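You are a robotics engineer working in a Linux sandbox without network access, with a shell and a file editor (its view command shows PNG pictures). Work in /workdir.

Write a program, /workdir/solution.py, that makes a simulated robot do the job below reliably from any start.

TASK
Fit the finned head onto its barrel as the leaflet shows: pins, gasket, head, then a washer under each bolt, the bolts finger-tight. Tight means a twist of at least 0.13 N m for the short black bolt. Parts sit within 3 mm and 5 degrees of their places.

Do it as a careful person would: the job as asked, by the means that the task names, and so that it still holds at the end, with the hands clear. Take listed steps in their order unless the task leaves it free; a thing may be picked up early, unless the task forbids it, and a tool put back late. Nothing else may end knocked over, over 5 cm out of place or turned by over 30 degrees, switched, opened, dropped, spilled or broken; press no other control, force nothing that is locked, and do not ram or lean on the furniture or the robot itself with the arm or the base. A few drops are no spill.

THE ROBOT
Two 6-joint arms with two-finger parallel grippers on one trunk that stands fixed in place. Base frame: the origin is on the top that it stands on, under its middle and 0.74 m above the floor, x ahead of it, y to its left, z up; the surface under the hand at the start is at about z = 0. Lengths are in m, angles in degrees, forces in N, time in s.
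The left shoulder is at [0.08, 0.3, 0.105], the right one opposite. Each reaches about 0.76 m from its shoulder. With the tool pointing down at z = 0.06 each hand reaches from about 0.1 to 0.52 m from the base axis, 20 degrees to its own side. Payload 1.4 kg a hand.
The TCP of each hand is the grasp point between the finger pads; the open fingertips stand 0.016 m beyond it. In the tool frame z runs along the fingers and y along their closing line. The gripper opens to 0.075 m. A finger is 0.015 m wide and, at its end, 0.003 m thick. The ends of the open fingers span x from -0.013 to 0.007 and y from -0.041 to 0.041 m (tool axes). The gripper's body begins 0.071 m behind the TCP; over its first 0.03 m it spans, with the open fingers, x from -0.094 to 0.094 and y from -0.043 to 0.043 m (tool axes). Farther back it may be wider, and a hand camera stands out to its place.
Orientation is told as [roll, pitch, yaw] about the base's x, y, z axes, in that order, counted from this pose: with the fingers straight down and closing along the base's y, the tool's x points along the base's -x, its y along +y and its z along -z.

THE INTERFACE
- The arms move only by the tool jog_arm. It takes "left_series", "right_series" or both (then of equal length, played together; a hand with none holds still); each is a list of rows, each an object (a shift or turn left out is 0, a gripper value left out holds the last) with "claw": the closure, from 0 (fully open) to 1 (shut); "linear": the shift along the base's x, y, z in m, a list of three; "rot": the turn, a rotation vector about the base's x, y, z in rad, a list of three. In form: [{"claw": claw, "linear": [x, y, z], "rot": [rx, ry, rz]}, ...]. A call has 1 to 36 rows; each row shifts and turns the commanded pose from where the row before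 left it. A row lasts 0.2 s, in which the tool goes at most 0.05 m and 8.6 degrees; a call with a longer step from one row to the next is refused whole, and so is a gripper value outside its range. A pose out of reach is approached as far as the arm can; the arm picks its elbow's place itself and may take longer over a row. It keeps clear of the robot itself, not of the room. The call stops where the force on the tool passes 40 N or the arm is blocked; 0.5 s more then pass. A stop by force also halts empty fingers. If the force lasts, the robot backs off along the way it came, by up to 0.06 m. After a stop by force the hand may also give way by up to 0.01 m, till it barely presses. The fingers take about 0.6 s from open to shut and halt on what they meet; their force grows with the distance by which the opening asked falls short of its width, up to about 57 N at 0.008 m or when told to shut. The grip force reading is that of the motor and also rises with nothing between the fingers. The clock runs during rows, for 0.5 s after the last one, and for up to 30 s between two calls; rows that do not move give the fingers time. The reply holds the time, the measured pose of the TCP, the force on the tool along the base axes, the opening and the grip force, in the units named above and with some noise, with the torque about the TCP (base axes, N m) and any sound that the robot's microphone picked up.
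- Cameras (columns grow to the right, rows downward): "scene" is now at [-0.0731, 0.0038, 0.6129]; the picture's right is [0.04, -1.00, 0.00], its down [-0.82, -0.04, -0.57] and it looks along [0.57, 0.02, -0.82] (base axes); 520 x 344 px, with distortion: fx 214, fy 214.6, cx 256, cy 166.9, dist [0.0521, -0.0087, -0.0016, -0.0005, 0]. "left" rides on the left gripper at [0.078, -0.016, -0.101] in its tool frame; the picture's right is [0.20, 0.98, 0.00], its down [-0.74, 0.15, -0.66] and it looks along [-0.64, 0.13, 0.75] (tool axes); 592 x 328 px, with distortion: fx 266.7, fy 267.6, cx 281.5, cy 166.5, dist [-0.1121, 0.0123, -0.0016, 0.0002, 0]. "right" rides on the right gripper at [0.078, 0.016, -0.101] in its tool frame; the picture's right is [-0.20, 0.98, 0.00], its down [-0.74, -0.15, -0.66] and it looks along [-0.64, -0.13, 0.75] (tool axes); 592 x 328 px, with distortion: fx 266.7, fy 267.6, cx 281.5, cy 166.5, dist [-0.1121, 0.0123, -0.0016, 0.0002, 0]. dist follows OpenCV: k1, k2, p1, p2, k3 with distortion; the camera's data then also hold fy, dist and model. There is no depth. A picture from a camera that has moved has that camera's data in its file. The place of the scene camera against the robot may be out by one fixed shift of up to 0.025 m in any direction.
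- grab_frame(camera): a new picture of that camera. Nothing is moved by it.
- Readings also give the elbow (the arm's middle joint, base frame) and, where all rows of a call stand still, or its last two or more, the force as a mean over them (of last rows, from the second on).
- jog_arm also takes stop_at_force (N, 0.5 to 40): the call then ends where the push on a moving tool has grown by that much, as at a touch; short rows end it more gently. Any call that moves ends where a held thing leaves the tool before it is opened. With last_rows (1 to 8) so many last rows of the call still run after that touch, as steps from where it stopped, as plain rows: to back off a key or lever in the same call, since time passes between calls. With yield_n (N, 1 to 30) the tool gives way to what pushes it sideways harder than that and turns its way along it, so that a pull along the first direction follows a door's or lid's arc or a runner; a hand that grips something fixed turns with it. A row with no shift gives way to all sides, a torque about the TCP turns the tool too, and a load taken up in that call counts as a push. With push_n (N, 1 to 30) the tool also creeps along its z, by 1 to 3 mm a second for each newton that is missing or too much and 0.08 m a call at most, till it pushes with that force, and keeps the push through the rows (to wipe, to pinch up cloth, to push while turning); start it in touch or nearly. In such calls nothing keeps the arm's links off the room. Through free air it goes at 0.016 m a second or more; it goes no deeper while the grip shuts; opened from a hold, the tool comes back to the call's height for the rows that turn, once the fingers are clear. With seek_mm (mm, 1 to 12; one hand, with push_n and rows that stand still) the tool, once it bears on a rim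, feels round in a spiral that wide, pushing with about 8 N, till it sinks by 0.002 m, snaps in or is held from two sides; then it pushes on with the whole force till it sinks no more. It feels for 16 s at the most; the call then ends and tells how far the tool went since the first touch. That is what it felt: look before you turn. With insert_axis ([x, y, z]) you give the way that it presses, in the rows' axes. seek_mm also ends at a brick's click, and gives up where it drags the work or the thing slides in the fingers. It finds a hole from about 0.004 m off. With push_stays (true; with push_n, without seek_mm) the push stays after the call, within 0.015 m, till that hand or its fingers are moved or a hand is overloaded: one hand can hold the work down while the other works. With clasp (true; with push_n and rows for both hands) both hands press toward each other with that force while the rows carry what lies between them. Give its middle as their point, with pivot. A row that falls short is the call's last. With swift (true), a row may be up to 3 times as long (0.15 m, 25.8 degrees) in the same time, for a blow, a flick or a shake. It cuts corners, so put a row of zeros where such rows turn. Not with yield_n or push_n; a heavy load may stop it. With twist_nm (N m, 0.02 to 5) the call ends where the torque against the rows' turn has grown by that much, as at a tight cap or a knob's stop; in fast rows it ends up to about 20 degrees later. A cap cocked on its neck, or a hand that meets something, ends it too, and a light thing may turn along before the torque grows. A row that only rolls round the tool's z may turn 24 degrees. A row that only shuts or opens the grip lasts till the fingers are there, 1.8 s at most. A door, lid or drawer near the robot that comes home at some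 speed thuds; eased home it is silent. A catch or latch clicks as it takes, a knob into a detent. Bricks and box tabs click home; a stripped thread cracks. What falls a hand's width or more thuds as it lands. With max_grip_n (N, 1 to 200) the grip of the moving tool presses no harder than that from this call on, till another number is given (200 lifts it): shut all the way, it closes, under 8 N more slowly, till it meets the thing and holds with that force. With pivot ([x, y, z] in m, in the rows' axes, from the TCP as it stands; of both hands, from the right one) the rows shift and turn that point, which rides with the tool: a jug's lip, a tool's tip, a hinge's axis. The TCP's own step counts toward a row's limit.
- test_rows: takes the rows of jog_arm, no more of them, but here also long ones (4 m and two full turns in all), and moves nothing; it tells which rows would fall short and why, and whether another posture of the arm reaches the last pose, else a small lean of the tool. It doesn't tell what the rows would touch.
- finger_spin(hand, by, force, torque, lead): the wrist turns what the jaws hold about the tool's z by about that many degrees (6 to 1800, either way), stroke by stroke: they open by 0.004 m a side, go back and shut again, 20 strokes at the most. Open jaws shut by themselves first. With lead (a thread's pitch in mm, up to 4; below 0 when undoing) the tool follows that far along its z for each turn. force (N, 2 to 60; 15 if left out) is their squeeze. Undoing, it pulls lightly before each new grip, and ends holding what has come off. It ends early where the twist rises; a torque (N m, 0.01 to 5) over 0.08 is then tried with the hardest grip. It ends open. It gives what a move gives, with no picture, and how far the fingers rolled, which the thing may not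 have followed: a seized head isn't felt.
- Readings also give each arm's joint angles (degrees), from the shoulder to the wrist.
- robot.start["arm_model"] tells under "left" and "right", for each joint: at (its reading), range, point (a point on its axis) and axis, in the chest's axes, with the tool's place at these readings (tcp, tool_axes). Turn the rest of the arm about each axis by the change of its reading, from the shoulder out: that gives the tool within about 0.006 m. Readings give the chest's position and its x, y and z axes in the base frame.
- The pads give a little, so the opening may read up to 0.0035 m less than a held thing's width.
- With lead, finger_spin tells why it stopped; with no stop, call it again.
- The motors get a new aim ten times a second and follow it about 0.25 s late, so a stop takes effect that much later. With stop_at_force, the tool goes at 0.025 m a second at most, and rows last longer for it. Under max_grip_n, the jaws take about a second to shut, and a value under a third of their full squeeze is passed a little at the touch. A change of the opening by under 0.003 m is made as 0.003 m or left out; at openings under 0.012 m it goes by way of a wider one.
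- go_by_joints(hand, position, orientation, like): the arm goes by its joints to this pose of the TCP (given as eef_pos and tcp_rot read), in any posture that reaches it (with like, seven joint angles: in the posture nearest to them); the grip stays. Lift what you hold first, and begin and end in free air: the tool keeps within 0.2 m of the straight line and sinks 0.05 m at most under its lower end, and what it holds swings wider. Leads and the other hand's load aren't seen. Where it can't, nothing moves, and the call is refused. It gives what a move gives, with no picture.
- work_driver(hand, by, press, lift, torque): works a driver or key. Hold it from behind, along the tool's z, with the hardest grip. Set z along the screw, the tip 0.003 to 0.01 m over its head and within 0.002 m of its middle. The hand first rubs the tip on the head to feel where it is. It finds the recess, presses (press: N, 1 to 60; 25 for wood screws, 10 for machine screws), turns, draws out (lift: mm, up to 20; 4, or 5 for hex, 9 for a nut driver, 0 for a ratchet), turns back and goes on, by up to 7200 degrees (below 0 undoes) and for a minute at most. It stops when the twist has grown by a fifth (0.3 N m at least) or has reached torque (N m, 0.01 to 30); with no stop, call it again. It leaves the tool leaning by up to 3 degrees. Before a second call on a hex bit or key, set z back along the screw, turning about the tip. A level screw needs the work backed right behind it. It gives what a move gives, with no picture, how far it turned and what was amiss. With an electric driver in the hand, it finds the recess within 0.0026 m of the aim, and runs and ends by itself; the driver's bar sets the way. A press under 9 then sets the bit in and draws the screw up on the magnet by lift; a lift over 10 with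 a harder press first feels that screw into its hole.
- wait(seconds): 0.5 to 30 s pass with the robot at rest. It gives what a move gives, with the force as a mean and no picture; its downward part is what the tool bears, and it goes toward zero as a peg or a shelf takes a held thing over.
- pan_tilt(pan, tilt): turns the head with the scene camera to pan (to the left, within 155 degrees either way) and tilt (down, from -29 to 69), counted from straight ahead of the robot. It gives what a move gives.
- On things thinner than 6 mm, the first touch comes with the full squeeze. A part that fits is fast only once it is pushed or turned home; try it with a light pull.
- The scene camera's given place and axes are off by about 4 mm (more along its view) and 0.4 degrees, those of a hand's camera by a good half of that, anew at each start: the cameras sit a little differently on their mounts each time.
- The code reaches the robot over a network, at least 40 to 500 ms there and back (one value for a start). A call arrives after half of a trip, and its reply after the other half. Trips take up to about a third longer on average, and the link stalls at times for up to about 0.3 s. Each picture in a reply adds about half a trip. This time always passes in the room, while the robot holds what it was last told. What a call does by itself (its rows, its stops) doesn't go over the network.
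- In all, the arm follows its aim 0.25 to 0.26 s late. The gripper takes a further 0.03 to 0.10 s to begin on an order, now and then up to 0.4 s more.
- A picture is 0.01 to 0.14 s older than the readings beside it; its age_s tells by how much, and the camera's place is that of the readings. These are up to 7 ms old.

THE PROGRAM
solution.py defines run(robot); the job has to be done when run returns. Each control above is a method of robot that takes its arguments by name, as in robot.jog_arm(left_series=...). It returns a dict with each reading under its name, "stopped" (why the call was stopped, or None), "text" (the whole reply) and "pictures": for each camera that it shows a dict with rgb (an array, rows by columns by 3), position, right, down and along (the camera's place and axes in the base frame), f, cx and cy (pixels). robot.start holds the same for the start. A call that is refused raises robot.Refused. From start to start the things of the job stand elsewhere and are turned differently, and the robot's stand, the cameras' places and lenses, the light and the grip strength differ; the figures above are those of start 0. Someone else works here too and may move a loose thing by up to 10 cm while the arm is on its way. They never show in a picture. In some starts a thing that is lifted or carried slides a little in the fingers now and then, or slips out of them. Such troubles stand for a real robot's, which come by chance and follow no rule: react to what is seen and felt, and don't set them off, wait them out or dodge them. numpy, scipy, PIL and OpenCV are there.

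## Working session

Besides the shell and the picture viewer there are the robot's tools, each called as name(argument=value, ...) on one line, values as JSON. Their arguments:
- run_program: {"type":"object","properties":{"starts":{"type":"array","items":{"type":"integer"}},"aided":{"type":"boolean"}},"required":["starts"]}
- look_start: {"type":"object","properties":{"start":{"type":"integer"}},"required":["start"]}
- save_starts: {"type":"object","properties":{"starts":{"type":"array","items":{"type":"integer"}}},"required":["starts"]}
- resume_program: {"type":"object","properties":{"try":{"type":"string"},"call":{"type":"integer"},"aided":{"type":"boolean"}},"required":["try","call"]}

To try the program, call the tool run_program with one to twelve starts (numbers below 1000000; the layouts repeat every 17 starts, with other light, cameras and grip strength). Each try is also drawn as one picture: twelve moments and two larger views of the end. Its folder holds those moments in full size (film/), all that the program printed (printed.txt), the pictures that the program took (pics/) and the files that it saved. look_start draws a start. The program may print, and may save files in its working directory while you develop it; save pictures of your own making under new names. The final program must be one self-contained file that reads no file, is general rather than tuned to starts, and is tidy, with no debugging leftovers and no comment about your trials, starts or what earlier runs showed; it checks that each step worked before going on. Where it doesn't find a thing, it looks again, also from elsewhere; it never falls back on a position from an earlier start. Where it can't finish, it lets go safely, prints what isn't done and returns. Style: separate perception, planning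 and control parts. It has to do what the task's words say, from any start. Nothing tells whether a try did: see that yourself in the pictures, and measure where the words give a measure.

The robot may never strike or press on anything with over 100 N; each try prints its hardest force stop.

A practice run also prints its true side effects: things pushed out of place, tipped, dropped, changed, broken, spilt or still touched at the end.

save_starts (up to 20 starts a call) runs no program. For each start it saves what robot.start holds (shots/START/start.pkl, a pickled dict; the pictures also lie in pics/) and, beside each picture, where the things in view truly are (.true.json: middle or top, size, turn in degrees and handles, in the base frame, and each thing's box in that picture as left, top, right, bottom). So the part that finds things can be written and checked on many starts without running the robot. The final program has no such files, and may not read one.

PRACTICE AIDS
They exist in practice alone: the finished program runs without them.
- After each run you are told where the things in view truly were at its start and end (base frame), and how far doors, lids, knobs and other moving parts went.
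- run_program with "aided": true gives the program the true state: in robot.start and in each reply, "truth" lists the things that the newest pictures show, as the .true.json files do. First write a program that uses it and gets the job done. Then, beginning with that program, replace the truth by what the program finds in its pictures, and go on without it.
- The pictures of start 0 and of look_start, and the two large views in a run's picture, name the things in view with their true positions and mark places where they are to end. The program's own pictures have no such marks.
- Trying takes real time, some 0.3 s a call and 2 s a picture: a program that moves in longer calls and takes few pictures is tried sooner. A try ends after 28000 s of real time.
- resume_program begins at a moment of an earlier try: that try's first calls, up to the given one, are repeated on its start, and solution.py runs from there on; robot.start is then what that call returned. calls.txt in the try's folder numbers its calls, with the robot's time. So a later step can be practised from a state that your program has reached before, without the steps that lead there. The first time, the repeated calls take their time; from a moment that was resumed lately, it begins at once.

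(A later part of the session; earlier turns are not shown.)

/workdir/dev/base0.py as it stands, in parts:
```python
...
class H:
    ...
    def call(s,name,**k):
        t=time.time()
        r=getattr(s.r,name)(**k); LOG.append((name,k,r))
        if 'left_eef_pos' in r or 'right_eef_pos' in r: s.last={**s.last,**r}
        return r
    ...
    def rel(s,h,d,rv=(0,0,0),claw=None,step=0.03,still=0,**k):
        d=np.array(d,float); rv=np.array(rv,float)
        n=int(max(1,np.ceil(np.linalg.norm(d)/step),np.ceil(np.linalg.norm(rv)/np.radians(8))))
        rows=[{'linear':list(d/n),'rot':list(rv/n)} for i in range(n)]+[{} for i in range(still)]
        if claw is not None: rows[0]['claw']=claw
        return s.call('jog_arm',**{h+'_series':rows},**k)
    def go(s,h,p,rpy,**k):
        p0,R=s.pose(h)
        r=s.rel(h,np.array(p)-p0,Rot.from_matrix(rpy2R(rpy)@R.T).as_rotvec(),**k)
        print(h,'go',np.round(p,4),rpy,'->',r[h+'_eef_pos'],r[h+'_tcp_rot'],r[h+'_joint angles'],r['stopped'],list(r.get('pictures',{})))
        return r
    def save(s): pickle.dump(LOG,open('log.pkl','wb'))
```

View /workdir/v/a.png

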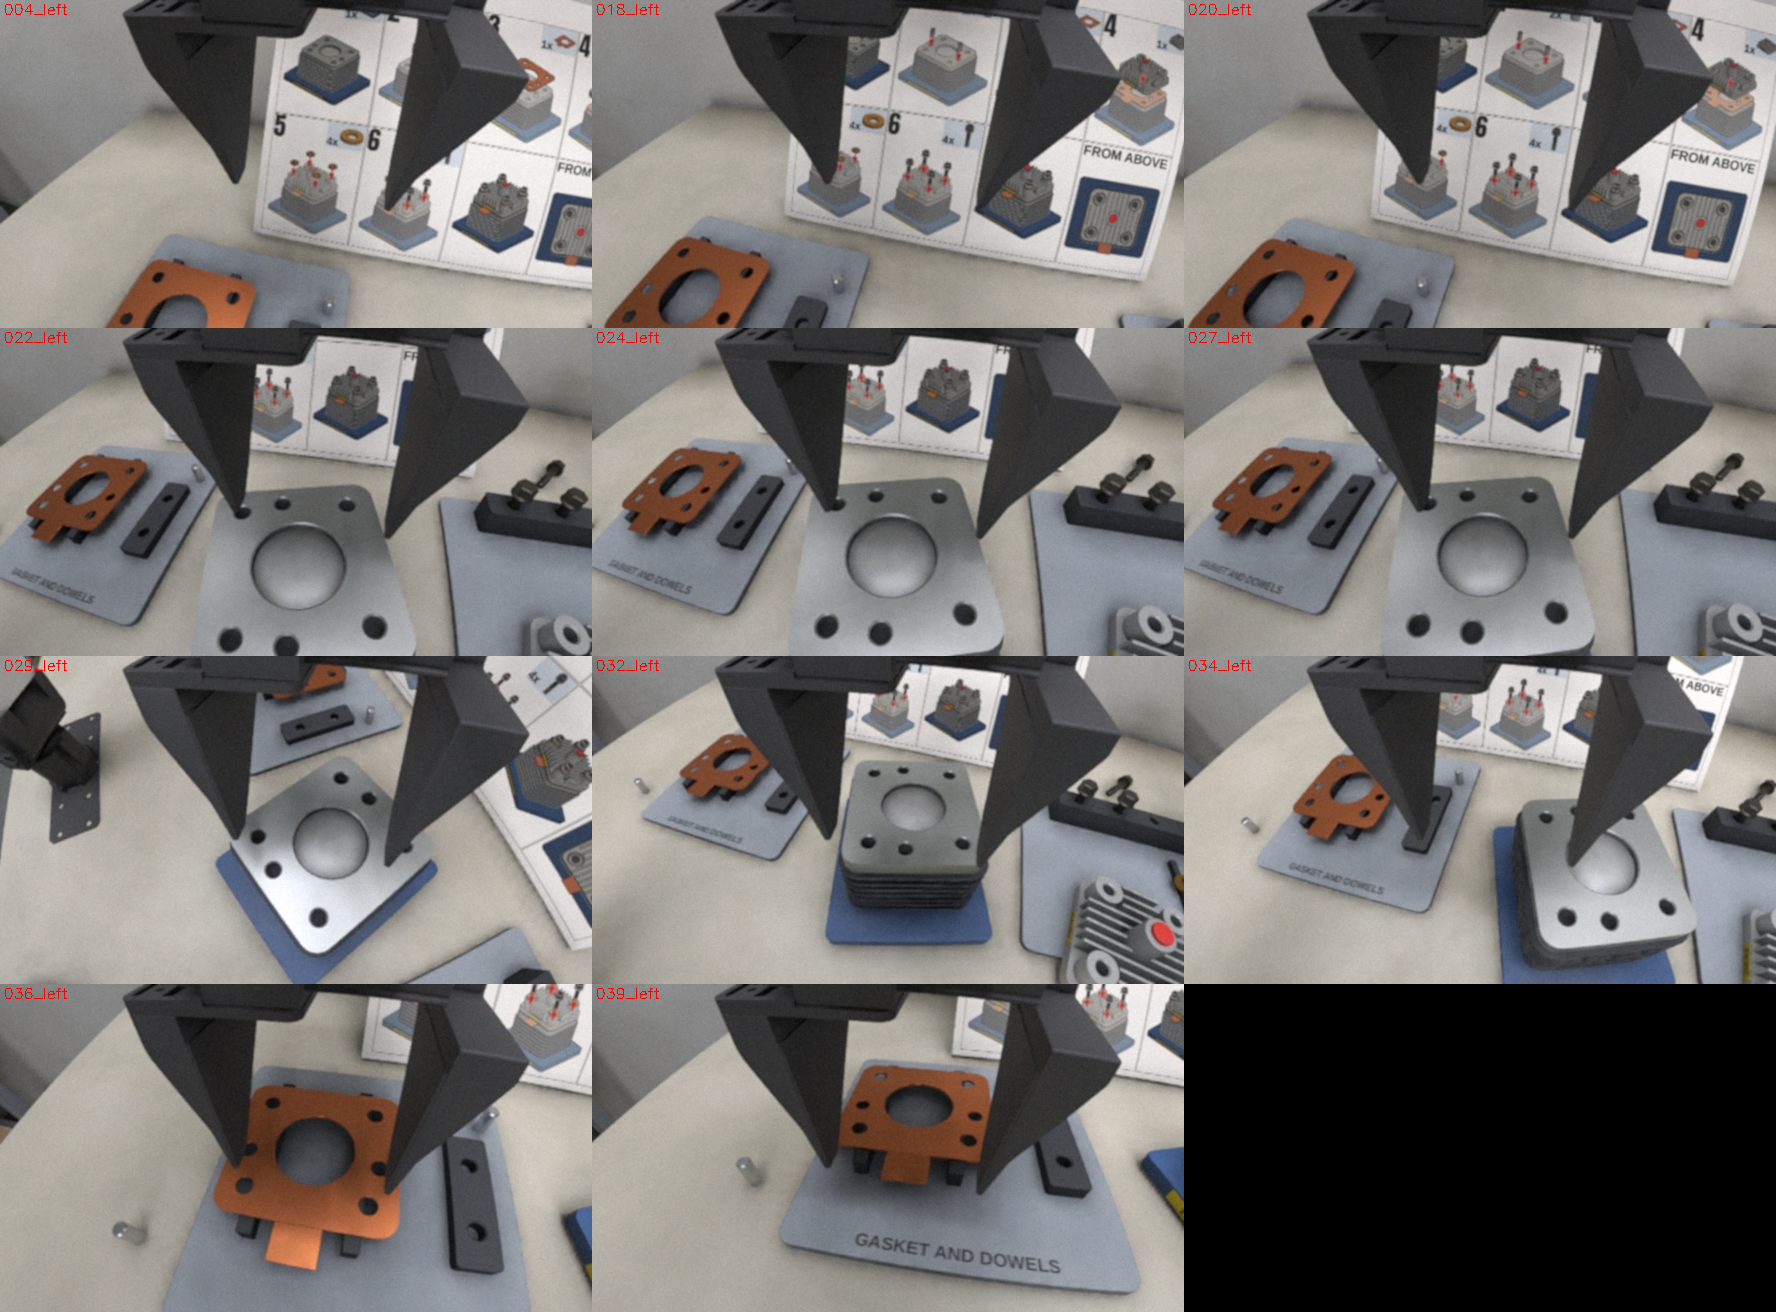

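View /workdir/v/b.png

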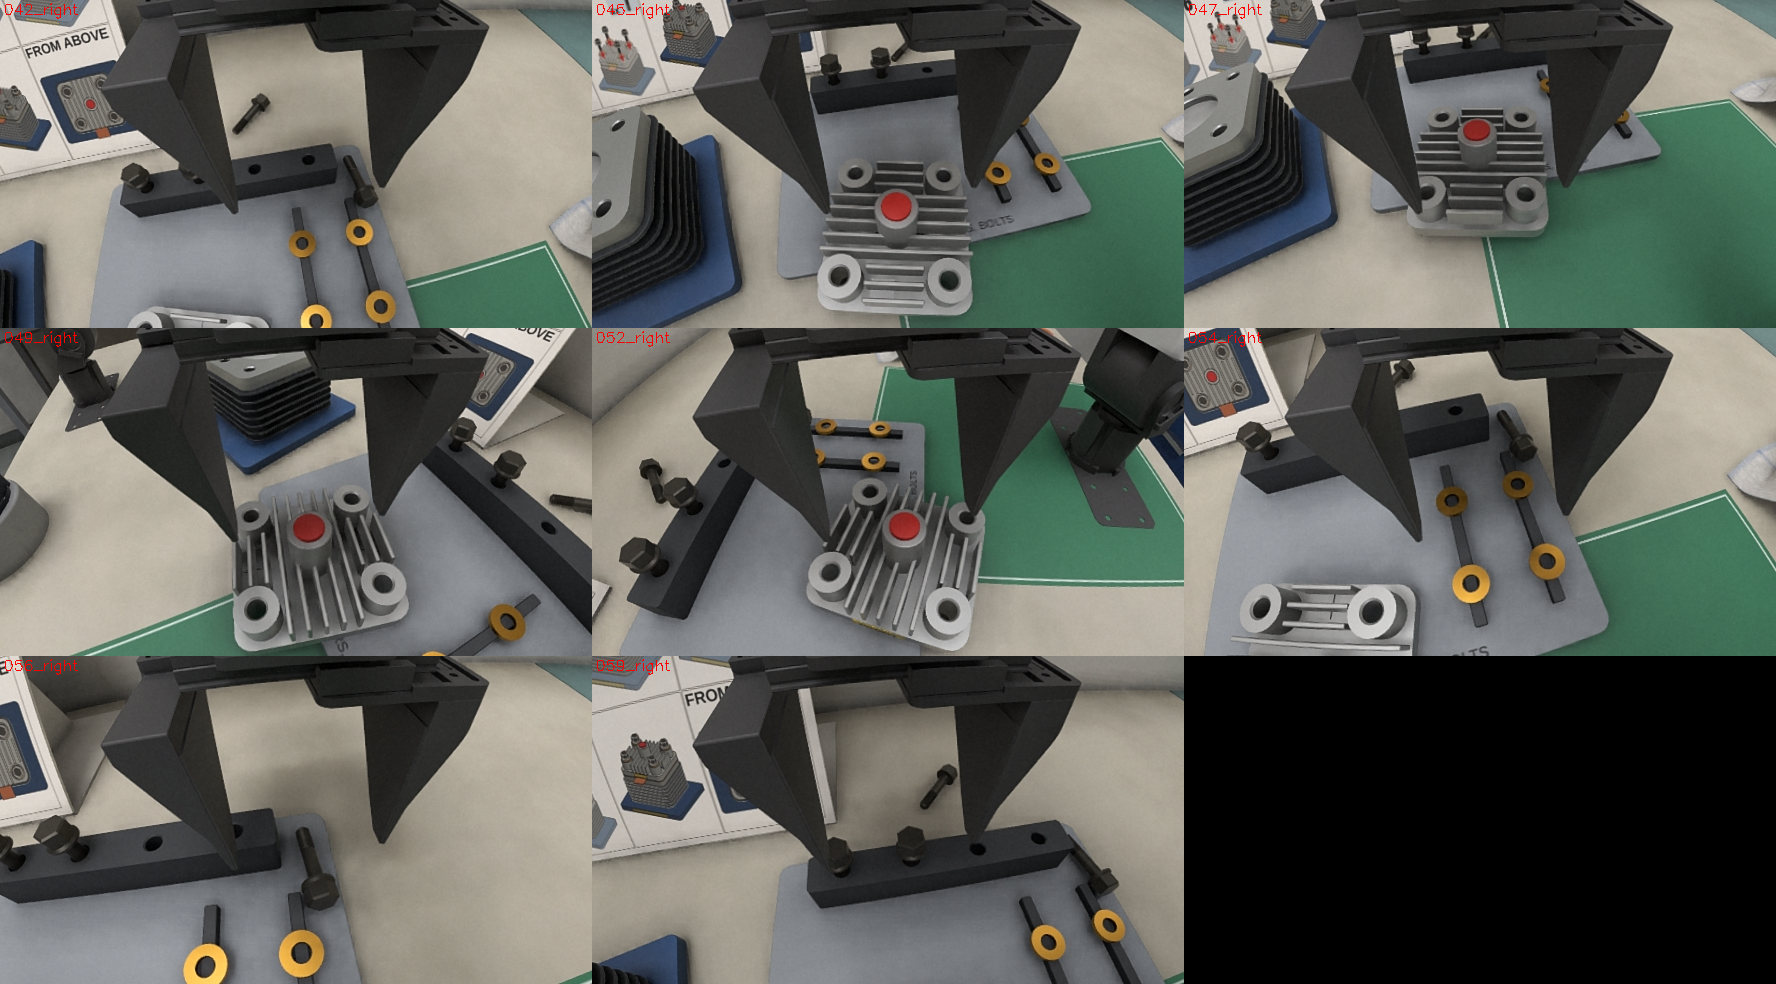

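```bash
cd /workdir/dev; cat > fitkin.py <<'EOF'
import numpy as np,pickle
from scipy.spatial.transform import Rotation as Rot
from scipy.optimize import least_squares
L=pickle.load(open('../runs/003_start0/log.pkl','rb'))
R0=np.diag([-1.,1,-1])
def rx(a): c,s=np.cos(a),np.sin(a); return np.array([[1,0,0],[0,c,-s],[0,s,c]])
def ry(a): c,s=np.cos(a),np.sin(a); return np.array([[c,0,s],[0,1,0],[-s,0,c]])
def rz(a): c,s=np.cos(a),np.sin(a); return np.array([[c,-s,0],[s,c,0],[0,0,1]])
def fk(q,sg,P):
    q=np.radians(q); 
    R=rz(-sg*q[0]); p=np.array([0.06,0.3*sg,0.105])+R@[P[0],0,0]
    R=R@ry(q[1]); p=p+R@[0,0,P[1]]
    R=R@ry(q[3]); p=p+R@[P[3],0,P[2]]
    R=R@ry(q[4]-np.pi); p=p+R@[P[7],0,-P[4]]
    R=R@rx(sg*(q[5]-np.pi/2))@rz(sg*q[6]); p=p+R@[-P[5],P[8],-P[6]]
    return p,R@R0
D=[]
for e in L:
    r=e[-1]
    for h,sg in (('left',1),('right',-1)):
        if h+'_eef_pos' in r: D.append((r[h+'_joint angles'],sg,np.array(r[h+'_eef_pos']),Rot.from_euler('xyz',r[h+'_tcp_rot'],degrees=True).as_matrix()@R0))
def res(P): return np.concatenate([fk(q,sg,P)[0]-p for q,sg,p,R in D]+[1e-3*(P-P0)])
P0=np.array([0.02,0.264,0.245,-0.06,0.0744,0.044,0.1658,0,0])
o=least_squares(res,P0); print(o.x.round(5), np.abs(o.fun).max(), o.fun.std())
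print(np.abs([np.degrees(Rot.from_matrix(fk(q,sg,o.x)[1]@R.T).as_rotvec()) for q,sg,p,R in D]).max(0))
# camera in tool frame
last=None
for e in L:
    r=e[-1]
    if 'left_eef_pos' in r: last=r
    for c,pic in r.get('pictures',{}).items():
        if c=='scene': continue
        p=np.array(last[c+'_eef_pos']); R=Rot.from_euler('xyz',last[c+'_tcp_rot'],degrees=True).as_matrix()@R0
        print(c,(R.T@(pic['position']-p)).round(4),(R.T@pic['along']).round(4),(R.T@pic['right']).round(4),pic['age_s'])
import glob
for i in range(0,17,2):
    s=pickle.load(open(f'../shots/{i}/start.pkl','rb'))
    for c in ('left','right'):
        pic=s['pictures'][c]
        p=np.array(s[c+'_eef_pos']); R=Rot.from_euler('xyz',s[c+'_tcp_rot'],degrees=True).as_matrix()@R0
        print(i,c,(R.T@(pic['position']-p)).round(4),(R.T@pic['along']).round(3),pic['f'],pic['cx'],pic['cy'],pic['dist'][:2],pic['rgb'].shape, s['arm_model'][c]['point'][0])
    print(s['pictures']['scene']['position'],s['pictures']['scene']['f'],s['pictures']['scene']['rgb'].shape, s['head pan, tilt'])
EOF
python3 fitkin.py | sed -n '1,2p;8,12p;28,100p'
```

```text
[ 1.9600e-02  2.6408e-01  2.4529e-01 -5.9620e-02  7.4210e-02  4.4150e-02
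  1.6577e-01  2.1000e-04  6.0000e-05] 0.00044480730568308147 0.00017673215741814368
left [ 0.0782 -0.0165 -0.1003] [-0.6427  0.1343  0.7543] [ 2.039e-01  9.790e-01 -8.000e-04] 0.023
left [ 0.0781 -0.0165 -0.1003] [-0.6431  0.1388  0.7532] [ 0.2081  0.9781 -0.0027] 0.02
left [ 0.0783 -0.0163 -0.0999] [-0.6433  0.135   0.7535] [ 2.050e-01  9.789e-01 -3.000e-04] 0.026
left [ 0.0783 -0.0164 -0.0999] [-0.6434  0.1367  0.7533] [ 2.070e-01  9.784e-01 -7.000e-04] 0.023
left [ 0.078  -0.0162 -0.1002] [-0.6425  0.1351  0.7543] [ 2.048e-01  9.788e-01 -9.000e-04] 0.043
right [ 0.0779  0.0116 -0.1014] [-0.6446 -0.1111  0.7563] [-0.168   0.9858  0.0016] 0.045
right [ 0.0775  0.0144 -0.1   ] [-0.6463 -0.1264  0.7526] [-1.924e-01  9.812e-01 -4.000e-04] 0.018
right [ 0.0793  0.018  -0.1011] [-0.6318 -0.1418  0.7621] [-0.2122  0.9773  0.0058] 0.015
0 left [ 0.078  -0.0164 -0.1001] [-0.643  0.135  0.754] 266.7 281.5 166.5 [-0.1121  0.0123] (328, 592, 3) [0.06, 0.3, -0.0409]
0 right [ 0.0775  0.0154 -0.1001] [-0.643 -0.131  0.754] 266.7 281.5 166.5 [-0.1121  0.0123] (328, 592, 3) [0.06, -0.3, -0.0409]
[-0.0731  0.0038  0.6129] 214.0 (344, 520, 3) [2.5, 55.1]
2 left [ 0.0782 -0.0161 -0.1002] [-0.644  0.132  0.754] 266.7 281.5 166.5 [-0.1121  0.0123] (328, 592, 3) [0.06, 0.3, -0.0409]
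2 right [ 0.0781  0.0165 -0.1003] [-0.644 -0.135  0.753] 266.7 281.5 166.5 [-0.1121  0.0123] (328, 592, 3) [0.06, -0.3, -0.0409]
[-0.0742  0.0033  0.6117] 235.9 (344, 520, 3) [2.2, 55.9]
4 left [ 0.078  -0.0164 -0.1001] [-0.642  0.133  0.755] 266.7 281.5 166.5 [-0.1121  0.0123] (328, 592, 3) [0.06, 0.3, -0.0409]
4 right [ 0.0788  0.0163 -0.1004] [-0.642 -0.134  0.755] 266.7 281.5 166.5 [-0.1121  0.0123] (328, 592, 3) [0.06, -0.3, -0.0409]
[-0.078  -0.0082  0.6083] 239.3 (344, 520, 3) [-5.7, 58.2]
6 left [ 0.0781 -0.0161 -0.1002] [-0.642  0.134  0.755] 266.7 281.5 166.5 [-0.1121  0.0123] (328, 592, 3) [0.06, 0.3, -0.0409]
6 right [ 0.0784  0.0157 -0.1006] [-0.642 -0.133  0.755] 266.7 281.5 166.5 [-0.1121  0.0123] (328, 592, 3) [0.06, -0.3, -0.0409]
[-0.0711 -0.0054  0.6152] 267.0 (344, 520, 3) [-3.5, 53.7]
8 left [ 0.0781 -0.0163 -0.1003] [-0.643  0.133  0.754] 266.7 281.5 166.5 [-0.1121  0.0123] (328, 592, 3) [0.06, 0.3, -0.0409]
8 right [ 0.0783  0.0165 -0.1   ] [-0.644 -0.133  0.754] 266.7 281.5 166.5 [-0.1121  0.0123] (328, 592, 3) [0.06, -0.3, -0.0409]
[-0.0845  0.003   0.6022] 206.9 (344, 520, 3) [2.2, 62.7]
10 left [ 0.0781 -0.0162 -0.0999] [-0.643  0.134  0.754] 266.7 281.5 166.5 [-0.1121  0.0123] (328, 592, 3) [0.06, 0.3, -0.0409]
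10 right [ 0.0776  0.0163 -0.1005] [-0.643 -0.131  0.755] 266.7 281.5 166.5 [-0.1121  0.0123] (328, 592, 3) [0.06, -0.3, -0.0409]
[-0.0802  0.0132  0.6069] 202.3 (344, 520, 3) [9.4, 59.2]
12 left [ 0.0783 -0.0164 -0.1002] [-0.643  0.134  0.754] 266.7 281.5 166.5 [-0.1121  0.0123] (328, 592, 3) [0.06, 0.3, -0.0409]
12 right [ 0.0776  0.0165 -0.1   ] [-0.644 -0.134  0.753] 266.7 281.5 166.5 [-0.1121  0.0123] (328, 592, 3) [0.06, -0.3, -0.0409]
[-0.0657 -0.0147  0.6231] 198.3 (344, 520, 3) [-8.8, 48.8]
14 left [ 0.0784 -0.0162 -0.1001] [-0.642  0.133  0.755] 266.7 281.5 166.5 [-0.1121  0.0123] (328, 592, 3) [0.06, 0.3, -0.0409]
14 right [ 0.0777  0.0164 -0.1001] [-0.643 -0.133  0.755] 266.7 281.5 166.5 [-0.1121  0.0123] (328, 592, 3) [0.06, -0.3, -0.0409]
[-0.0763  0.0168  0.6113] 232.2 (344, 520, 3) [11.4, 56.2]
16 left [ 0.0781 -0.0164 -0.1004] [-0.642  0.134  0.755] 266.7 281.5 166.5 [-0.1121  0.0123] (328, 592, 3) [0.06, 0.3, -0.0409]
16 right [ 0.0778  0.0159 -0.1002] [-0.643 -0.133  0.754] 266.7 281.5 166.5 [-0.1121  0.0123] (328, 592, 3) [0.06, -0.3, -0.0409]
[-0.0754  0.0217  0.6133] 208.6 (344, 520, 3) [14.4, 54.8]
```

```bash
cd /workdir/dev; cat >> base0.py <<'EOF'
def rx(a): c,s=np.cos(a),np.sin(a); return np.array([[1,0,0],[0,c,-s],[0,s,c]])
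def ry(a): c,s=np.cos(a),np.sin(a); return np.array([[c,0,s],[0,1,0],[-s,0,c]])
def rz(a): c,s=np.cos(a),np.sin(a); return np.array([[c,-s,0],[s,c,0],[0,0,1]])
SG={'left':1,'right':-1}
def fk(h,q):
    sg=SG[h]; q=np.radians(q)
    R=rz(-sg*q[0]); p=np.array([0.06,0.3*sg,0.105])+R@[0.02,0,0]
    R=R@ry(q[1]); p=p+R@[0,0,0.264]
    R=R@ry(q[2]); p=p+R@[-0.06,0,0.245]
    R=R@ry(q[3]-np.pi); p=p+R@[0,0,-0.0743]
    R=R@rx(sg*(q[4]-np.pi/2))@rz(sg*q[5]); p=p+R@[-0.044,0,-0.1658]
    return p,R@R0
LO=np.array([-148,-88,2,-88,2,-118.]); HI=np.array([173,118,175,88,178,118.])
def ik(h,p,R):
    sg=SG[h]; A=R@R0; w=np.array(p)-A@[-0.044,0,-0.1658]-[0.06,0.3*sg,0.105]
    az=np.arctan2(w[1],w[0]); B=rz(-az)@A
    roll=-np.arcsin(np.clip(B[1,2],-1,1)); pitch=np.arctan2(B[0,2],B[2,2]); spin=np.arctan2(B[1,0],B[1,1])
    r=np.hypot(w[0],w[1])-0.02+0.0743*np.sin(pitch); z=w[2]+0.0743*np.cos(pitch)
    L1=0.264; L2=np.hypot(0.06,0.245); c=(r*r+z*z-L1*L1-L2*L2)/(2*L1*L2)
    if abs(c)>1: return None
    e=np.arccos(c); q2=np.arctan2(r,z)-np.arctan2(L2*np.sin(e),L1+L2*c); q3=e+np.arctan2(0.06,0.245)
    return np.degrees([-sg*az,q2,q3,pitch+np.pi-q2-q3,np.pi/2+sg*roll,sg*spin])
def ok(q,m=2): return q is not None and (q>LO+m).all() and (q<HI-m).all()
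def q6(r,h): return np.delete(r[h+'_joint angles'],2)
def jgo(s,h,q,still=2,speed=1.0,claw=None,**k):
    q0=q6(s.last,h); n=1
    while True:
        P=[fk(h,q0+(q-q0)*i/n) for i in range(n+1)]
        rows=[{'linear':list(b[0]-a[0]),'rot':list(Rot.from_matrix(b[1]@a[1].T).as_rotvec())} for a,b in zip(P,P[1:])]
        if all(np.linalg.norm(r['linear'])<0.04*speed and np.linalg.norm(r['rot'])<0.14*speed for r in rows): break
        n+=1
    if claw is not None: rows[0]['claw']=claw
    rows+=[{}]*still
    while rows:
        r=s.call('jog_arm',**{h+'_series':rows[:36]},**k); rows=rows[36:]
    return r
H.jgo=jgo
def show(r,h,tag=''):
    print(tag,r['time_s'],r[h+'_eef_pos'],r[h+'_tcp_rot'],list(q6(r,h).tolist()),'F',r[h+'_wrist_force'],'T',r[h+'_wrist_torque'],'w',r[h+'_gripper_width'],r[h+'_gripper_force'],r['stopped'] or '')
EOF
python3 - <<'EOF'
exec(open('/workdir/dev/base0.py').read())
for h in SG:
    q=np.array([20,30,70,60,70,40.]); print(ik(h,*fk(h,q)))
print(fk('left',[0.6,24.76,76.05,79.52,89.42,0.84]))
EOF
cat > e2.py <<'EOF'
def run(robot):
    h=H(robot); a='right'
    show(h.go(a,[0.33,-0.25,0.11],[0,-10,0]),a,'go')
    for i in range(2): show(h.call('wait',seconds=0.5),a,'wait')
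    for i in range(2): show(h.rel(a,[0,0,0]),a,'zero')
    for ax in range(3):
        for s in [1]*6+[-1]*6:
            d=np.zeros(3); d[ax]=0.001*s
            show(h.rel(a,d,still=2),a,f'ax{ax} {s:+d}')
    for ax in range(3):
        for s in [1]*5+[-1]*5:
            d=np.zeros(3); d[ax]=np.radians(1)*s
            show(h.rel(a,[0,0,0],d,still=2),a,f'rot{ax} {s:+d}')
    for d in ([0.02,0,0],[-0.02,0,0],[0,0.02,0],[0,-0.02,0],[0,0,0.02],[0,0,-0.02]):
        show(h.rel(a,d,still=2),a,str(d))
    h.save()
EOF
cat base0.py e2.py > ../solution.py
```

```text
[20. 30. 70. 60. 70. 40.]
[20. 30. 70. 60. 70. 40.]
(array([0.3970534 , 0.29414676, 0.11788775]), array([[-0.99997378, -0.00424736, -0.00586495],
       [-0.00418821,  0.99994061, -0.01006187],
       [ 0.00590734, -0.01003704, -0.99993218]]))
```

run_program(starts=[0])

```text
start 0: the program ran to its end; ended at 101 s after 77 calls; force stops 0; side effects: none; picture: runs/004_start0/film.png
truly, at the start (base frame, m): finned cylinder barrel middle [0.321, 0.064, 0.045], turned -163.0 degrees; locating pin middle [0.311, 0.442, 0.012], turned -25.0 degrees; locating pin middle [0.44, 0.215, 0.02], turned 163.0 degrees; copper head gasket middle [0.379, 0.336, 0.023], turned -89.0 degrees; finned cylinder head middle [0.279, -0.151, 0.036], turned 166.0 degrees; thick washer middle [0.313, -0.247, 0.018], turned -90.0 degrees; thick washer middle [0.313, -0.297, 0.018], turned -90.0 degrees; thick washer middle [0.373, -0.247, 0.018], turned -90.0 degrees; thick washer middle [0.373, -0.297, 0.018], turned -90.0 degrees; short black bolt middle [0.443, -0.116, 0.037], turned -90.0 degrees; short black bolt middle [0.443, -0.166, 0.037], turned -90.0 degrees; short black bolt middle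 [0.425, -0.31, 0.016], turned 56.0 degrees; short black bolt middle [0.54, -0.212, 0.008], turned 44.0 degrees; gasket board middle [0.378, 0.301, 0.011], turned -89.0 degrees; bolt board middle [0.368, -0.191, 0.019], turned -90.0 degrees; leaflet middle [0.609, 0.106, 0.133], turned -89.0 degrees
truly, at the end (base frame, m): finned cylinder barrel middle [0.321, 0.064, 0.045], turned -163.0 degrees; locating pin middle [0.311, 0.442, 0.012], turned -25.0 degrees; locating pin middle [0.44, 0.215, 0.02], turned 163.0 degrees; copper head gasket middle [0.379, 0.336, 0.023], turned -89.0 degrees; finned cylinder head middle [0.279, -0.151, 0.036], turned 166.0 degrees; thick washer middle [0.313, -0.247, 0.018], turned -90.0 degrees; thick washer middle [0.313, -0.297, 0.018], turned -90.0 degrees; thick washer middle [0.373, -0.247, 0.018], turned -90.0 degrees; thick washer middle [0.373, -0.297, 0.018], turned -90.0 degrees; short black bolt middle [0.443, -0.116, 0.037], turned -90.0 degrees; short black bolt middle [0.443, -0.166, 0.037], turned -90.0 degrees; short black bolt middle [0.425, -0.31, 0.016], turned 56.0 degrees; short black bolt middle [0.54, -0.212, 0.008], turned 44.0 degrees; gasket board middle [0.378, 0.301, 0.011], turned -89.0 degrees; bolt board middle [0.368, -0.191, 0.019], turned -90.0 degrees; leaflet middle [0.609, 0.106, 0.133], turned -89.0 degrees
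5 0.0 
rot1 -1 79.5 [0.3317, -0.2495, 0.1091] [0.5, -9.0, 0.2] [9.6, 2.1, 105.2, 63.7, 91.0, 9.4] F [2.7, 0.3, 0.7] T [0.0, 0.0, 0.03] w 0.075 0.1 
rot2 +1 80.8 [0.3319, -0.2495, 0.1086] [0.5, -9.1, 0.2] [9.6, 2.1, 105.3, 63.5, 91.0, 9.3] F [1.8, -0.1, 0.7] T [0.02, 0.01, -0.02] w 0.075 0.1 
rot2 +1 82.1 [0.3319, -0.2499, 0.1081] [0.4, -9.2, 1.0] [9.7, 2.1, 105.4, 63.3, 91.0, 8.6] F [0.9, -0.1, -0.3] T [0.0, 0.02, -0.02] w 0.075 0.1 
rot2 +1 83.5 [0.3312, -0.2503, 0.1079] [0.3, -9.3, 2.2] [9.8, 1.8, 105.7, 63.2, 90.9, 7.5] F [1.5, -0.6, 1.2] T [0.02, 0.0, -0.06] w 0.075 0.1 
rot2 +1 84.8 [0.3311, -0.2508, 0.1082] [0.2, -9.3, 3.1] [9.8, 1.7, 105.8, 63.2, 90.9, 6.6] F [1.8, -0.4, -0.1] T [0.02, 0.0, -0.02] w 0.075 0.2 
rot2 +1 86.1 [0.3311, -0.2513, 0.1082] [0.1, -9.3, 4.1] [9.8, 1.8, 105.8, 63.2, 90.8, 5.6] F [1.0, -1.1, 1.0] T [0.01, 0.0, -0.04] w 0.075 0.1 
rot2 -1 87.4 [0.3311, -0.2511, 0.1082] [0.1, -9.3, 4.1] [9.8, 1.8, 105.8, 63.2, 90.9, 5.7] F [0.9, -0.4, -0.5] T [-0.03, 0.01, -0.01] w 0.075 0.0 
rot2 -1 88.7 [0.331, -0.2508, 0.1081] [0.1, -9.3, 3.5] [9.8, 1.8, 105.8, 63.2, 90.9, 6.3] F [1.2, -0.5, 0.6] T [0.03, 0.02, 0.0] w 0.075 0.0 
rot2 -1 90.0 [0.3307, -0.2501, 0.1082] [0.3, -9.3, 2.4] [9.8, 1.8, 105.8, 63.2, 90.9, 7.4] F [0.5, 0.6, 1.2] T [0.0, 0.0, 0.03] w 0.075 0.1 
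rot2 -1 91.3 [0.3307, -0.2496, 0.1082] [0.4, -9.3, 1.5] [9.9, 1.8, 105.8, 63.2, 91.0, 8.2] F [0.6, -0.2, 0.2] T [0.04, 0.01, 0.03] w 0.075 0.1 
rot2 -1 92.7 [0.3309, -0.2492, 0.1081] [0.4, -9.3, 0.5] [9.8, 1.7, 105.8, 63.2, 91.1, 9.2] F [0.8, -0.2, -0.5] T [0.0, 0.03, 0.03] w 0.075 0.1 
[0.02, 0, 0] 94.0 [0.3461, -0.2483, 0.1091] [0.4, -9.7, 0.2] [9.5, 4.7, 102.4, 63.2, 91.1, 9.1] F [-2.0, 1.0, -1.4] T [-0.02, -0.03, 0.01] w 0.075 0.0 
[-0.02, 0, 0] 95.3 [0.3339, -0.2489, 0.1095] [0.4, -9.6, 0.4] [9.8, 2.1, 105.1, 63.3, 91.1, 9.2] F [1.7, 0.1, 0.7] T [-0.01, -0.02, 0.05] w 0.075 0.1 
[0, 0.02, 0] 96.6 [0.3306, -0.2307, 0.1092] [0.4, -9.7, 0.4] [13.4, 2.2, 105.0, 63.3, 91.7, 12.9] F [0.5, -0.8, 0.0] T [0.03, 0.0, 0.01] w 0.075 0.1 
[0, -0.02, 0] 97.9 [0.333, -0.2478, 0.1089] [0.0, -9.6, -0.3] [10.2, 2.1, 105.2, 63.3, 91.7, 10.4] F [3.2, 1.1, 1.0] T [0.0, 0.04, -0.03] w 0.075 0.1 
[0, 0, 0.02] 99.2 [0.3278, -0.2498, 0.1201] [-0.1, -8.7, -0.1] [10.0, 1.6, 103.2, 66.6, 91.7, 10.0] F [0.1, 0.6, -0.8] T [-0.03, -0.01, -0.01] w 0.075 0.0 
[0, 0, -0.02] 100.6 [0.3305, -0.2504, 0.1106] [0.0, -9.5, -0.2] [9.8, 1.5, 105.5, 63.7, 91.7, 9.9] F [2.2, 1.1, 1.0] T [-0.02, 0.04, 0.0] w 0.075 0.1
```

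```bash
cd /workdir; sed -n '2,62p' runs/004_start0/printed.txt | sed -e 's/ F .*//' -e 's/, / /g'
```

```text
go 1.4 [0.3292 -0.249 0.1078] [0.5 -8.4 0.8] [9.8 2.2 105.3 64.1 90.8 8.9]
wait 2.6 [0.331 -0.2489 0.1075] [0.6 -9.2 0.5] [9.8 1.9 105.8 63.1 90.9 9.2]
wait 3.9 [0.3309 -0.2489 0.1075] [0.5 -9.2 0.5] [9.8 1.9 105.8 63.1 90.9 9.2]
zero 4.8 [0.3309 -0.2489 0.1075] [0.5 -9.2 0.5] [9.8 1.9 105.8 63.1 90.9 9.2]
zero 5.7 [0.3308 -0.2489 0.1074] [0.5 -9.2 0.5] [9.8 1.8 105.9 63.1 91.0 9.2]
ax0 +1 7.0 [0.3308 -0.2489 0.1074] [0.5 -9.2 0.5] [9.8 1.8 105.9 63.1 91.0 9.2]
ax0 +1 8.3 [0.3308 -0.2489 0.1074] [0.5 -9.2 0.5] [9.8 1.8 105.9 63.1 91.0 9.2]
ax0 +1 9.6 [0.3308 -0.249 0.1073] [0.5 -9.2 0.5] [9.8 1.9 105.9 63.1 91.0 9.2]
ax0 +1 11.0 [0.3309 -0.249 0.1073] [0.5 -9.2 0.5] [9.8 1.9 105.9 63.1 91.0 9.2]
ax0 +1 12.3 [0.331 -0.2491 0.1073] [0.5 -9.2 0.4] [9.7 1.9 105.9 63.1 91.0 9.2]
ax0 +1 13.6 [0.3313 -0.2497 0.107] [0.5 -9.2 0.4] [9.7 1.9 105.8 63.1 91.0 9.2]
ax0 -1 14.9 [0.3314 -0.2497 0.1071] [0.5 -9.3 0.4] [9.7 1.9 105.8 63.1 91.0 9.2]
ax0 -1 16.2 [0.3314 -0.2494 0.1073] [0.5 -9.3 0.4] [9.7 1.9 105.8 63.1 91.0 9.2]
ax0 -1 17.6 [0.3314 -0.2492 0.1074] [0.5 -9.3 0.4] [9.7 1.9 105.8 63.1 91.0 9.2]
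ax0 -1 18.9 [0.3316 -0.2491 0.1077] [0.5 -9.3 0.4] [9.8 1.8 105.8 63.1 91.0 9.2]
ax0 -1 20.2 [0.3316 -0.249 0.1078] [0.5 -9.3 0.5] [9.8 1.8 105.8 63.1 91.0 9.2]
ax0 -1 21.5 [0.3314 -0.2488 0.1079] [0.5 -9.3 0.5] [9.8 1.8 105.8 63.1 91.0 9.2]
ax1 +1 22.8 [0.3309 -0.2485 0.1079] [0.6 -9.3 0.3] [9.9 1.8 105.8 63.1 91.0 9.4]
ax1 +1 24.2 [0.3309 -0.2472 0.1078] [0.6 -9.3 0.3] [10.1 1.8 105.8 63.1 91.0 9.7]
ax1 +1 25.5 [0.3309 -0.2472 0.1078] [0.6 -9.3 0.3] [10.1 1.8 105.8 63.1 91.0 9.7]
ax1 +1 26.8 [0.3306 -0.2458 0.1078] [0.5 -9.3 0.4] [10.4 1.8 105.8 63.1 91.1 9.9]
ax1 +1 28.1 [0.3306 -0.2458 0.1078] [0.5 -9.3 0.4] [10.4 1.8 105.8 63.1 91.1 9.9]
ax1 +1 29.4 [0.3302 -0.2449 0.1077] [0.5 -9.3 0.4] [10.6 1.8 105.9 63.1 91.1 10.1]
ax1 -1 30.7 [0.3301 -0.245 0.1077] [0.5 -9.3 0.4] [10.6 1.8 105.9 63.1 91.1 10.1]
ax1 -1 32.1 [0.3306 -0.2456 0.1078] [0.5 -9.3 0.2] [10.4 1.7 105.9 63.1 91.1 10.1]
ax1 -1 33.4 [0.3306 -0.2461 0.1078] [0.5 -9.3 0.2] [10.3 1.7 105.9 63.1 91.1 10.0]
ax1 -1 34.7 [0.3306 -0.2461 0.1078] [0.5 -9.3 0.2] [10.3 1.7 105.9 63.1 91.1 10.0]
ax1 -1 36.0 [0.3305 -0.2466 0.1079] [0.5 -9.3 0.1] [10.3 1.7 105.9 63.1 91.1 10.0]
ax1 -1 37.3 [0.3305 -0.2479 0.1075] [0.5 -9.3 -0.1] [10.0 1.7 105.9 63.1 91.1 9.9]
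ax2 +1 38.6 [0.3305 -0.2479 0.1076] [0.5 -9.3 -0.1] [10.0 1.7 105.9 63.1 91.1 9.9]
ax2 +1 40.0 [0.3305 -0.2477 0.1076] [0.5 -9.3 0.0] [10.0 1.7 105.9 63.1 91.1 9.9]
ax2 +1 41.3 [0.3305 -0.2479 0.1077] [0.5 -9.3 -0.1] [10.0 1.7 105.9 63.1 91.1 9.9]
ax2 +1 42.6 [0.3306 -0.248 0.1078] [0.5 -9.4 -0.1] [10.0 1.7 105.9 63.1 91.1 9.9]
ax2 +1 43.9 [0.3299 -0.2484 0.108] [0.5 -9.2 -0.1] [10.0 1.7 105.9 63.3 91.1 9.9]
ax2 +1 45.2 [0.329 -0.248 0.1081] [0.4 -9.0 0.0] [10.0 1.7 105.8 63.6 91.1 9.9]
ax2 -1 46.5 [0.3291 -0.2479 0.1083] [0.4 -9.0 0.0] [10.0 1.6 105.8 63.6 91.1 9.9]
ax2 -1 47.9 [0.3291 -0.2479 0.1084] [0.4 -9.0 0.0] [10.0 1.6 105.8 63.6 91.1 9.9]
ax2 -1 49.2 [0.3292 -0.2479 0.1084] [0.4 -9.1 0.0] [10.0 1.6 105.8 63.6 91.1 9.9]
ax2 -1 50.5 [0.3292 -0.2479 0.1084] [0.4 -9.1 0.0] [10.0 1.6 105.8 63.5 91.1 9.9]
ax2 -1 51.9 [0.3292 -0.2479 0.1084] [0.4 -9.1 0.0] [10.0 1.6 105.8 63.5 91.2 9.9]
ax2 -1 53.2 [0.3292 -0.248 0.1084] [0.4 -9.1 0.0] [10.0 1.6 105.8 63.5 91.2 9.9]
rot0 +1 54.5 [0.3294 -0.248 0.1084] [0.6 -9.1 -0.1] [9.9 1.6 105.9 63.5 91.0 9.9]
rot0 +1 55.8 [0.3303 -0.2498 0.1085] [1.3 -9.2 -0.6] [9.1 1.5 105.9 63.3 90.2 9.6]
rot0 +1 57.1 [0.331 -0.2502 0.1088] [2.1 -9.3 -0.6] [8.6 1.5 105.9 63.1 89.4 9.1]
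rot0 +1 58.5 [0.3309 -0.25 0.1084] [3.3 -9.4 -0.7] [7.9 1.2 106.3 62.6 88.1 8.5]
rot0 +1 59.8 [0.331 -0.2507 0.1085] [4.1 -9.3 -1.1] [7.3 1.2 106.4 62.6 87.3 8.4]
rot0 -1 61.1 [0.3308 -0.2499 0.1084] [4.0 -9.3 -1.0] [7.5 1.2 106.4 62.7 87.4 8.4]
rot0 -1 62.4 [0.3309 -0.2494 0.1084] [3.6 -9.3 -0.7] [7.9 1.2 106.4 62.7 87.8 8.4]
rot0 -1 63.7 [0.3307 -0.2501 0.108] [2.7 -9.4 -0.3] [8.3 1.3 106.4 62.7 88.7 8.5]
rot0 -1 65.0 [0.3306 -0.2496 0.108] [1.7 -9.6 0.3] [9.1 1.2 106.3 62.7 89.8 8.6]
rot0 -1 66.3 [0.3306 -0.25 0.1079] [0.7 -9.7 0.3] [9.5 1.2 106.3 62.7 90.8 9.1]
rot1 +1 67.7 [0.3288 -0.2497 0.1077] [0.7 -9.2 0.1] [9.6 1.3 106.3 63.2 90.8 9.4]
rot1 +1 69.0 [0.3271 -0.2499 0.1089] [0.6 -8.4 0.1] [9.6 1.7 105.7 64.2 90.8 9.3]
rot1 +1 70.3 [0.3278 -0.25 0.1087] [0.4 -7.0 0.2] [9.6 3.1 104.2 65.6 90.8 9.3]
rot1 +1 71.6 [0.328 -0.2499 0.1087] [0.2 -6.2 0.2] [9.6 4.0 103.4 66.5 90.8 9.3]
rot1 +1 72.9 [0.3273 -0.2504 0.1087] [0.2 -5.4 0.1] [9.4 4.5 102.9 67.3 90.7 9.3]
rot1 -1 74.2 [0.3275 -0.2501 0.1089] [0.2 -5.5 0.2] [9.5 4.5 102.8 67.2 90.7 9.3]
rot1 -1 75.6 [0.3303 -0.2496 0.109] [0.3 -6.2 0.1] [9.5 4.4 102.8 66.6 90.7 9.3]
rot1 -1 76.9 [0.3319 -0.2493 0.1085] [0.3 -6.7 0.2] [9.6 4.4 103.0 66.0 90.8 9.3]
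rot1 -1 78.2 [0.3308 -0.2494 0.1088] [0.4 -7.9 0.2] [9.6 3.0 104.3 64.8 90.9 9.4]
rot1 -1 79.5 [0.3317 -0.2495 0.1091] [0.5 -9.0 0.2] [9.6 2.1 105.2 63.7 91.0 9.4]
```

```bash
cd /workdir/dev; cat > vis0.py <<'EOF'
import numpy as np, cv2, pickle
from scipy.spatial.transform import Rotation as Rot
from scipy.optimize import least_squares
from scipy import ndimage as ndi
def rz(a): c,s=np.cos(a),np.sin(a); return np.array([[c,-s,0],[s,c,0],[0,0,1]])
def T(R,p):
    M=np.eye(4); M[:3,:3]=R; M[:3,3]=p; return M
def app(M,P): return np.asarray(P)@M[:3,:3].T+M[:3,3]
def ex(v): return T(Rot.from_rotvec(v[3:]).as_matrix(),v[:3])
def lg(M): return np.r_[M[:3,3],Rot.from_matrix(M[:3,:3]).as_rotvec()]
inv=np.linalg.inv
def campose(pic): return T(Rot.from_matrix(np.array([pic['right'],pic['down'],pic['along']]).T).as_matrix(),pic['position'])
def proj(pic,Pc):
    x=Pc[...,0]/Pc[...,2]; y=Pc[...,1]/Pc[...,2]; k1,k2,p1,p2,k3=pic['dist']; r=x*x+y*y; g=1+r*(k1+r*(k2+r*k3))
    return np.stack([pic['f']*(x*g+2*p1*x*y+p2*(r+2*x*x))+pic['cx'],pic['fy']*(y*g+p1*(r+2*y*y)+2*p2*x*y)+pic['cy']],-1)
def rays(pic,uv):
    K=np.array([[pic['f'],0,pic['cx']],[0,pic['fy'],pic['cy']],[0,0,1]])
    n=cv2.undistortPointsIter(np.asarray(uv,float).reshape(-1,1,2),K,np.array(pic['dist'],float),None,None,(1,30,0)).reshape(-1,2)
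    return np.c_[n,np.ones(len(n))]
def ortho(pic,C,O,z,half,res):
    g=np.arange(-half,half,res)+res/2; X,Y=np.meshgrid(g,-g)
    uv=proj(pic,app(inv(C)@O,np.stack([X,Y,np.full_like(X,z)],-1))).astype(np.float32)
    return cv2.remap(pic['rgb'],uv[...,0],uv[...,1],cv2.INTER_CUBIC)
def pics(run,cam):
    L=pickle.load(open(f'/workdir/runs/{run}/log.pkl','rb')); out=[]; last={}
    for e in L:
        r=e[-1]; last={**last,**r}
        if cam in r.get('pictures',{}): out.append((r['pictures'][cam],dict(last)))
    return out
def save(f,im): cv2.imwrite(f,im[...,::-1] if im.ndim==3 else im)
EOF
cat > g1.py <<'EOF'
exec(open('vis0.py').read())
P=pics('003_start0','left')
O=T(rz(np.radians(-163)),[0.321,0.064,0])
ims=[ortho(P[i][0],campose(P[i][0]),O,0.09,0.08,0.0004) for i in (10,13,14,15)]
G=T(rz(np.radians(-89)),[0.379,0.336,0])
ims2=[ortho(P[i][0],campose(P[i][0]),G,0.024,0.08,0.0004) for i in (0,10,16,17)]
P=pics('003_start0','right')
Hd=T(rz(np.radians(166)),[0.279,-0.151,0])
ims3=[ortho(P[i][0],campose(P[i][0]),Hd,0.036,0.08,0.0004) for i in (2,3,4,5)]
im=np.vstack([np.hstack(ims),np.hstack(ims2),np.hstack(ims3)])
im[200::400]=[0,255,0]; im[:,200::400]=[0,255,0]
save('../v/a.png',im)
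EOF
python3 g1.py
```

```text
(no output)
```

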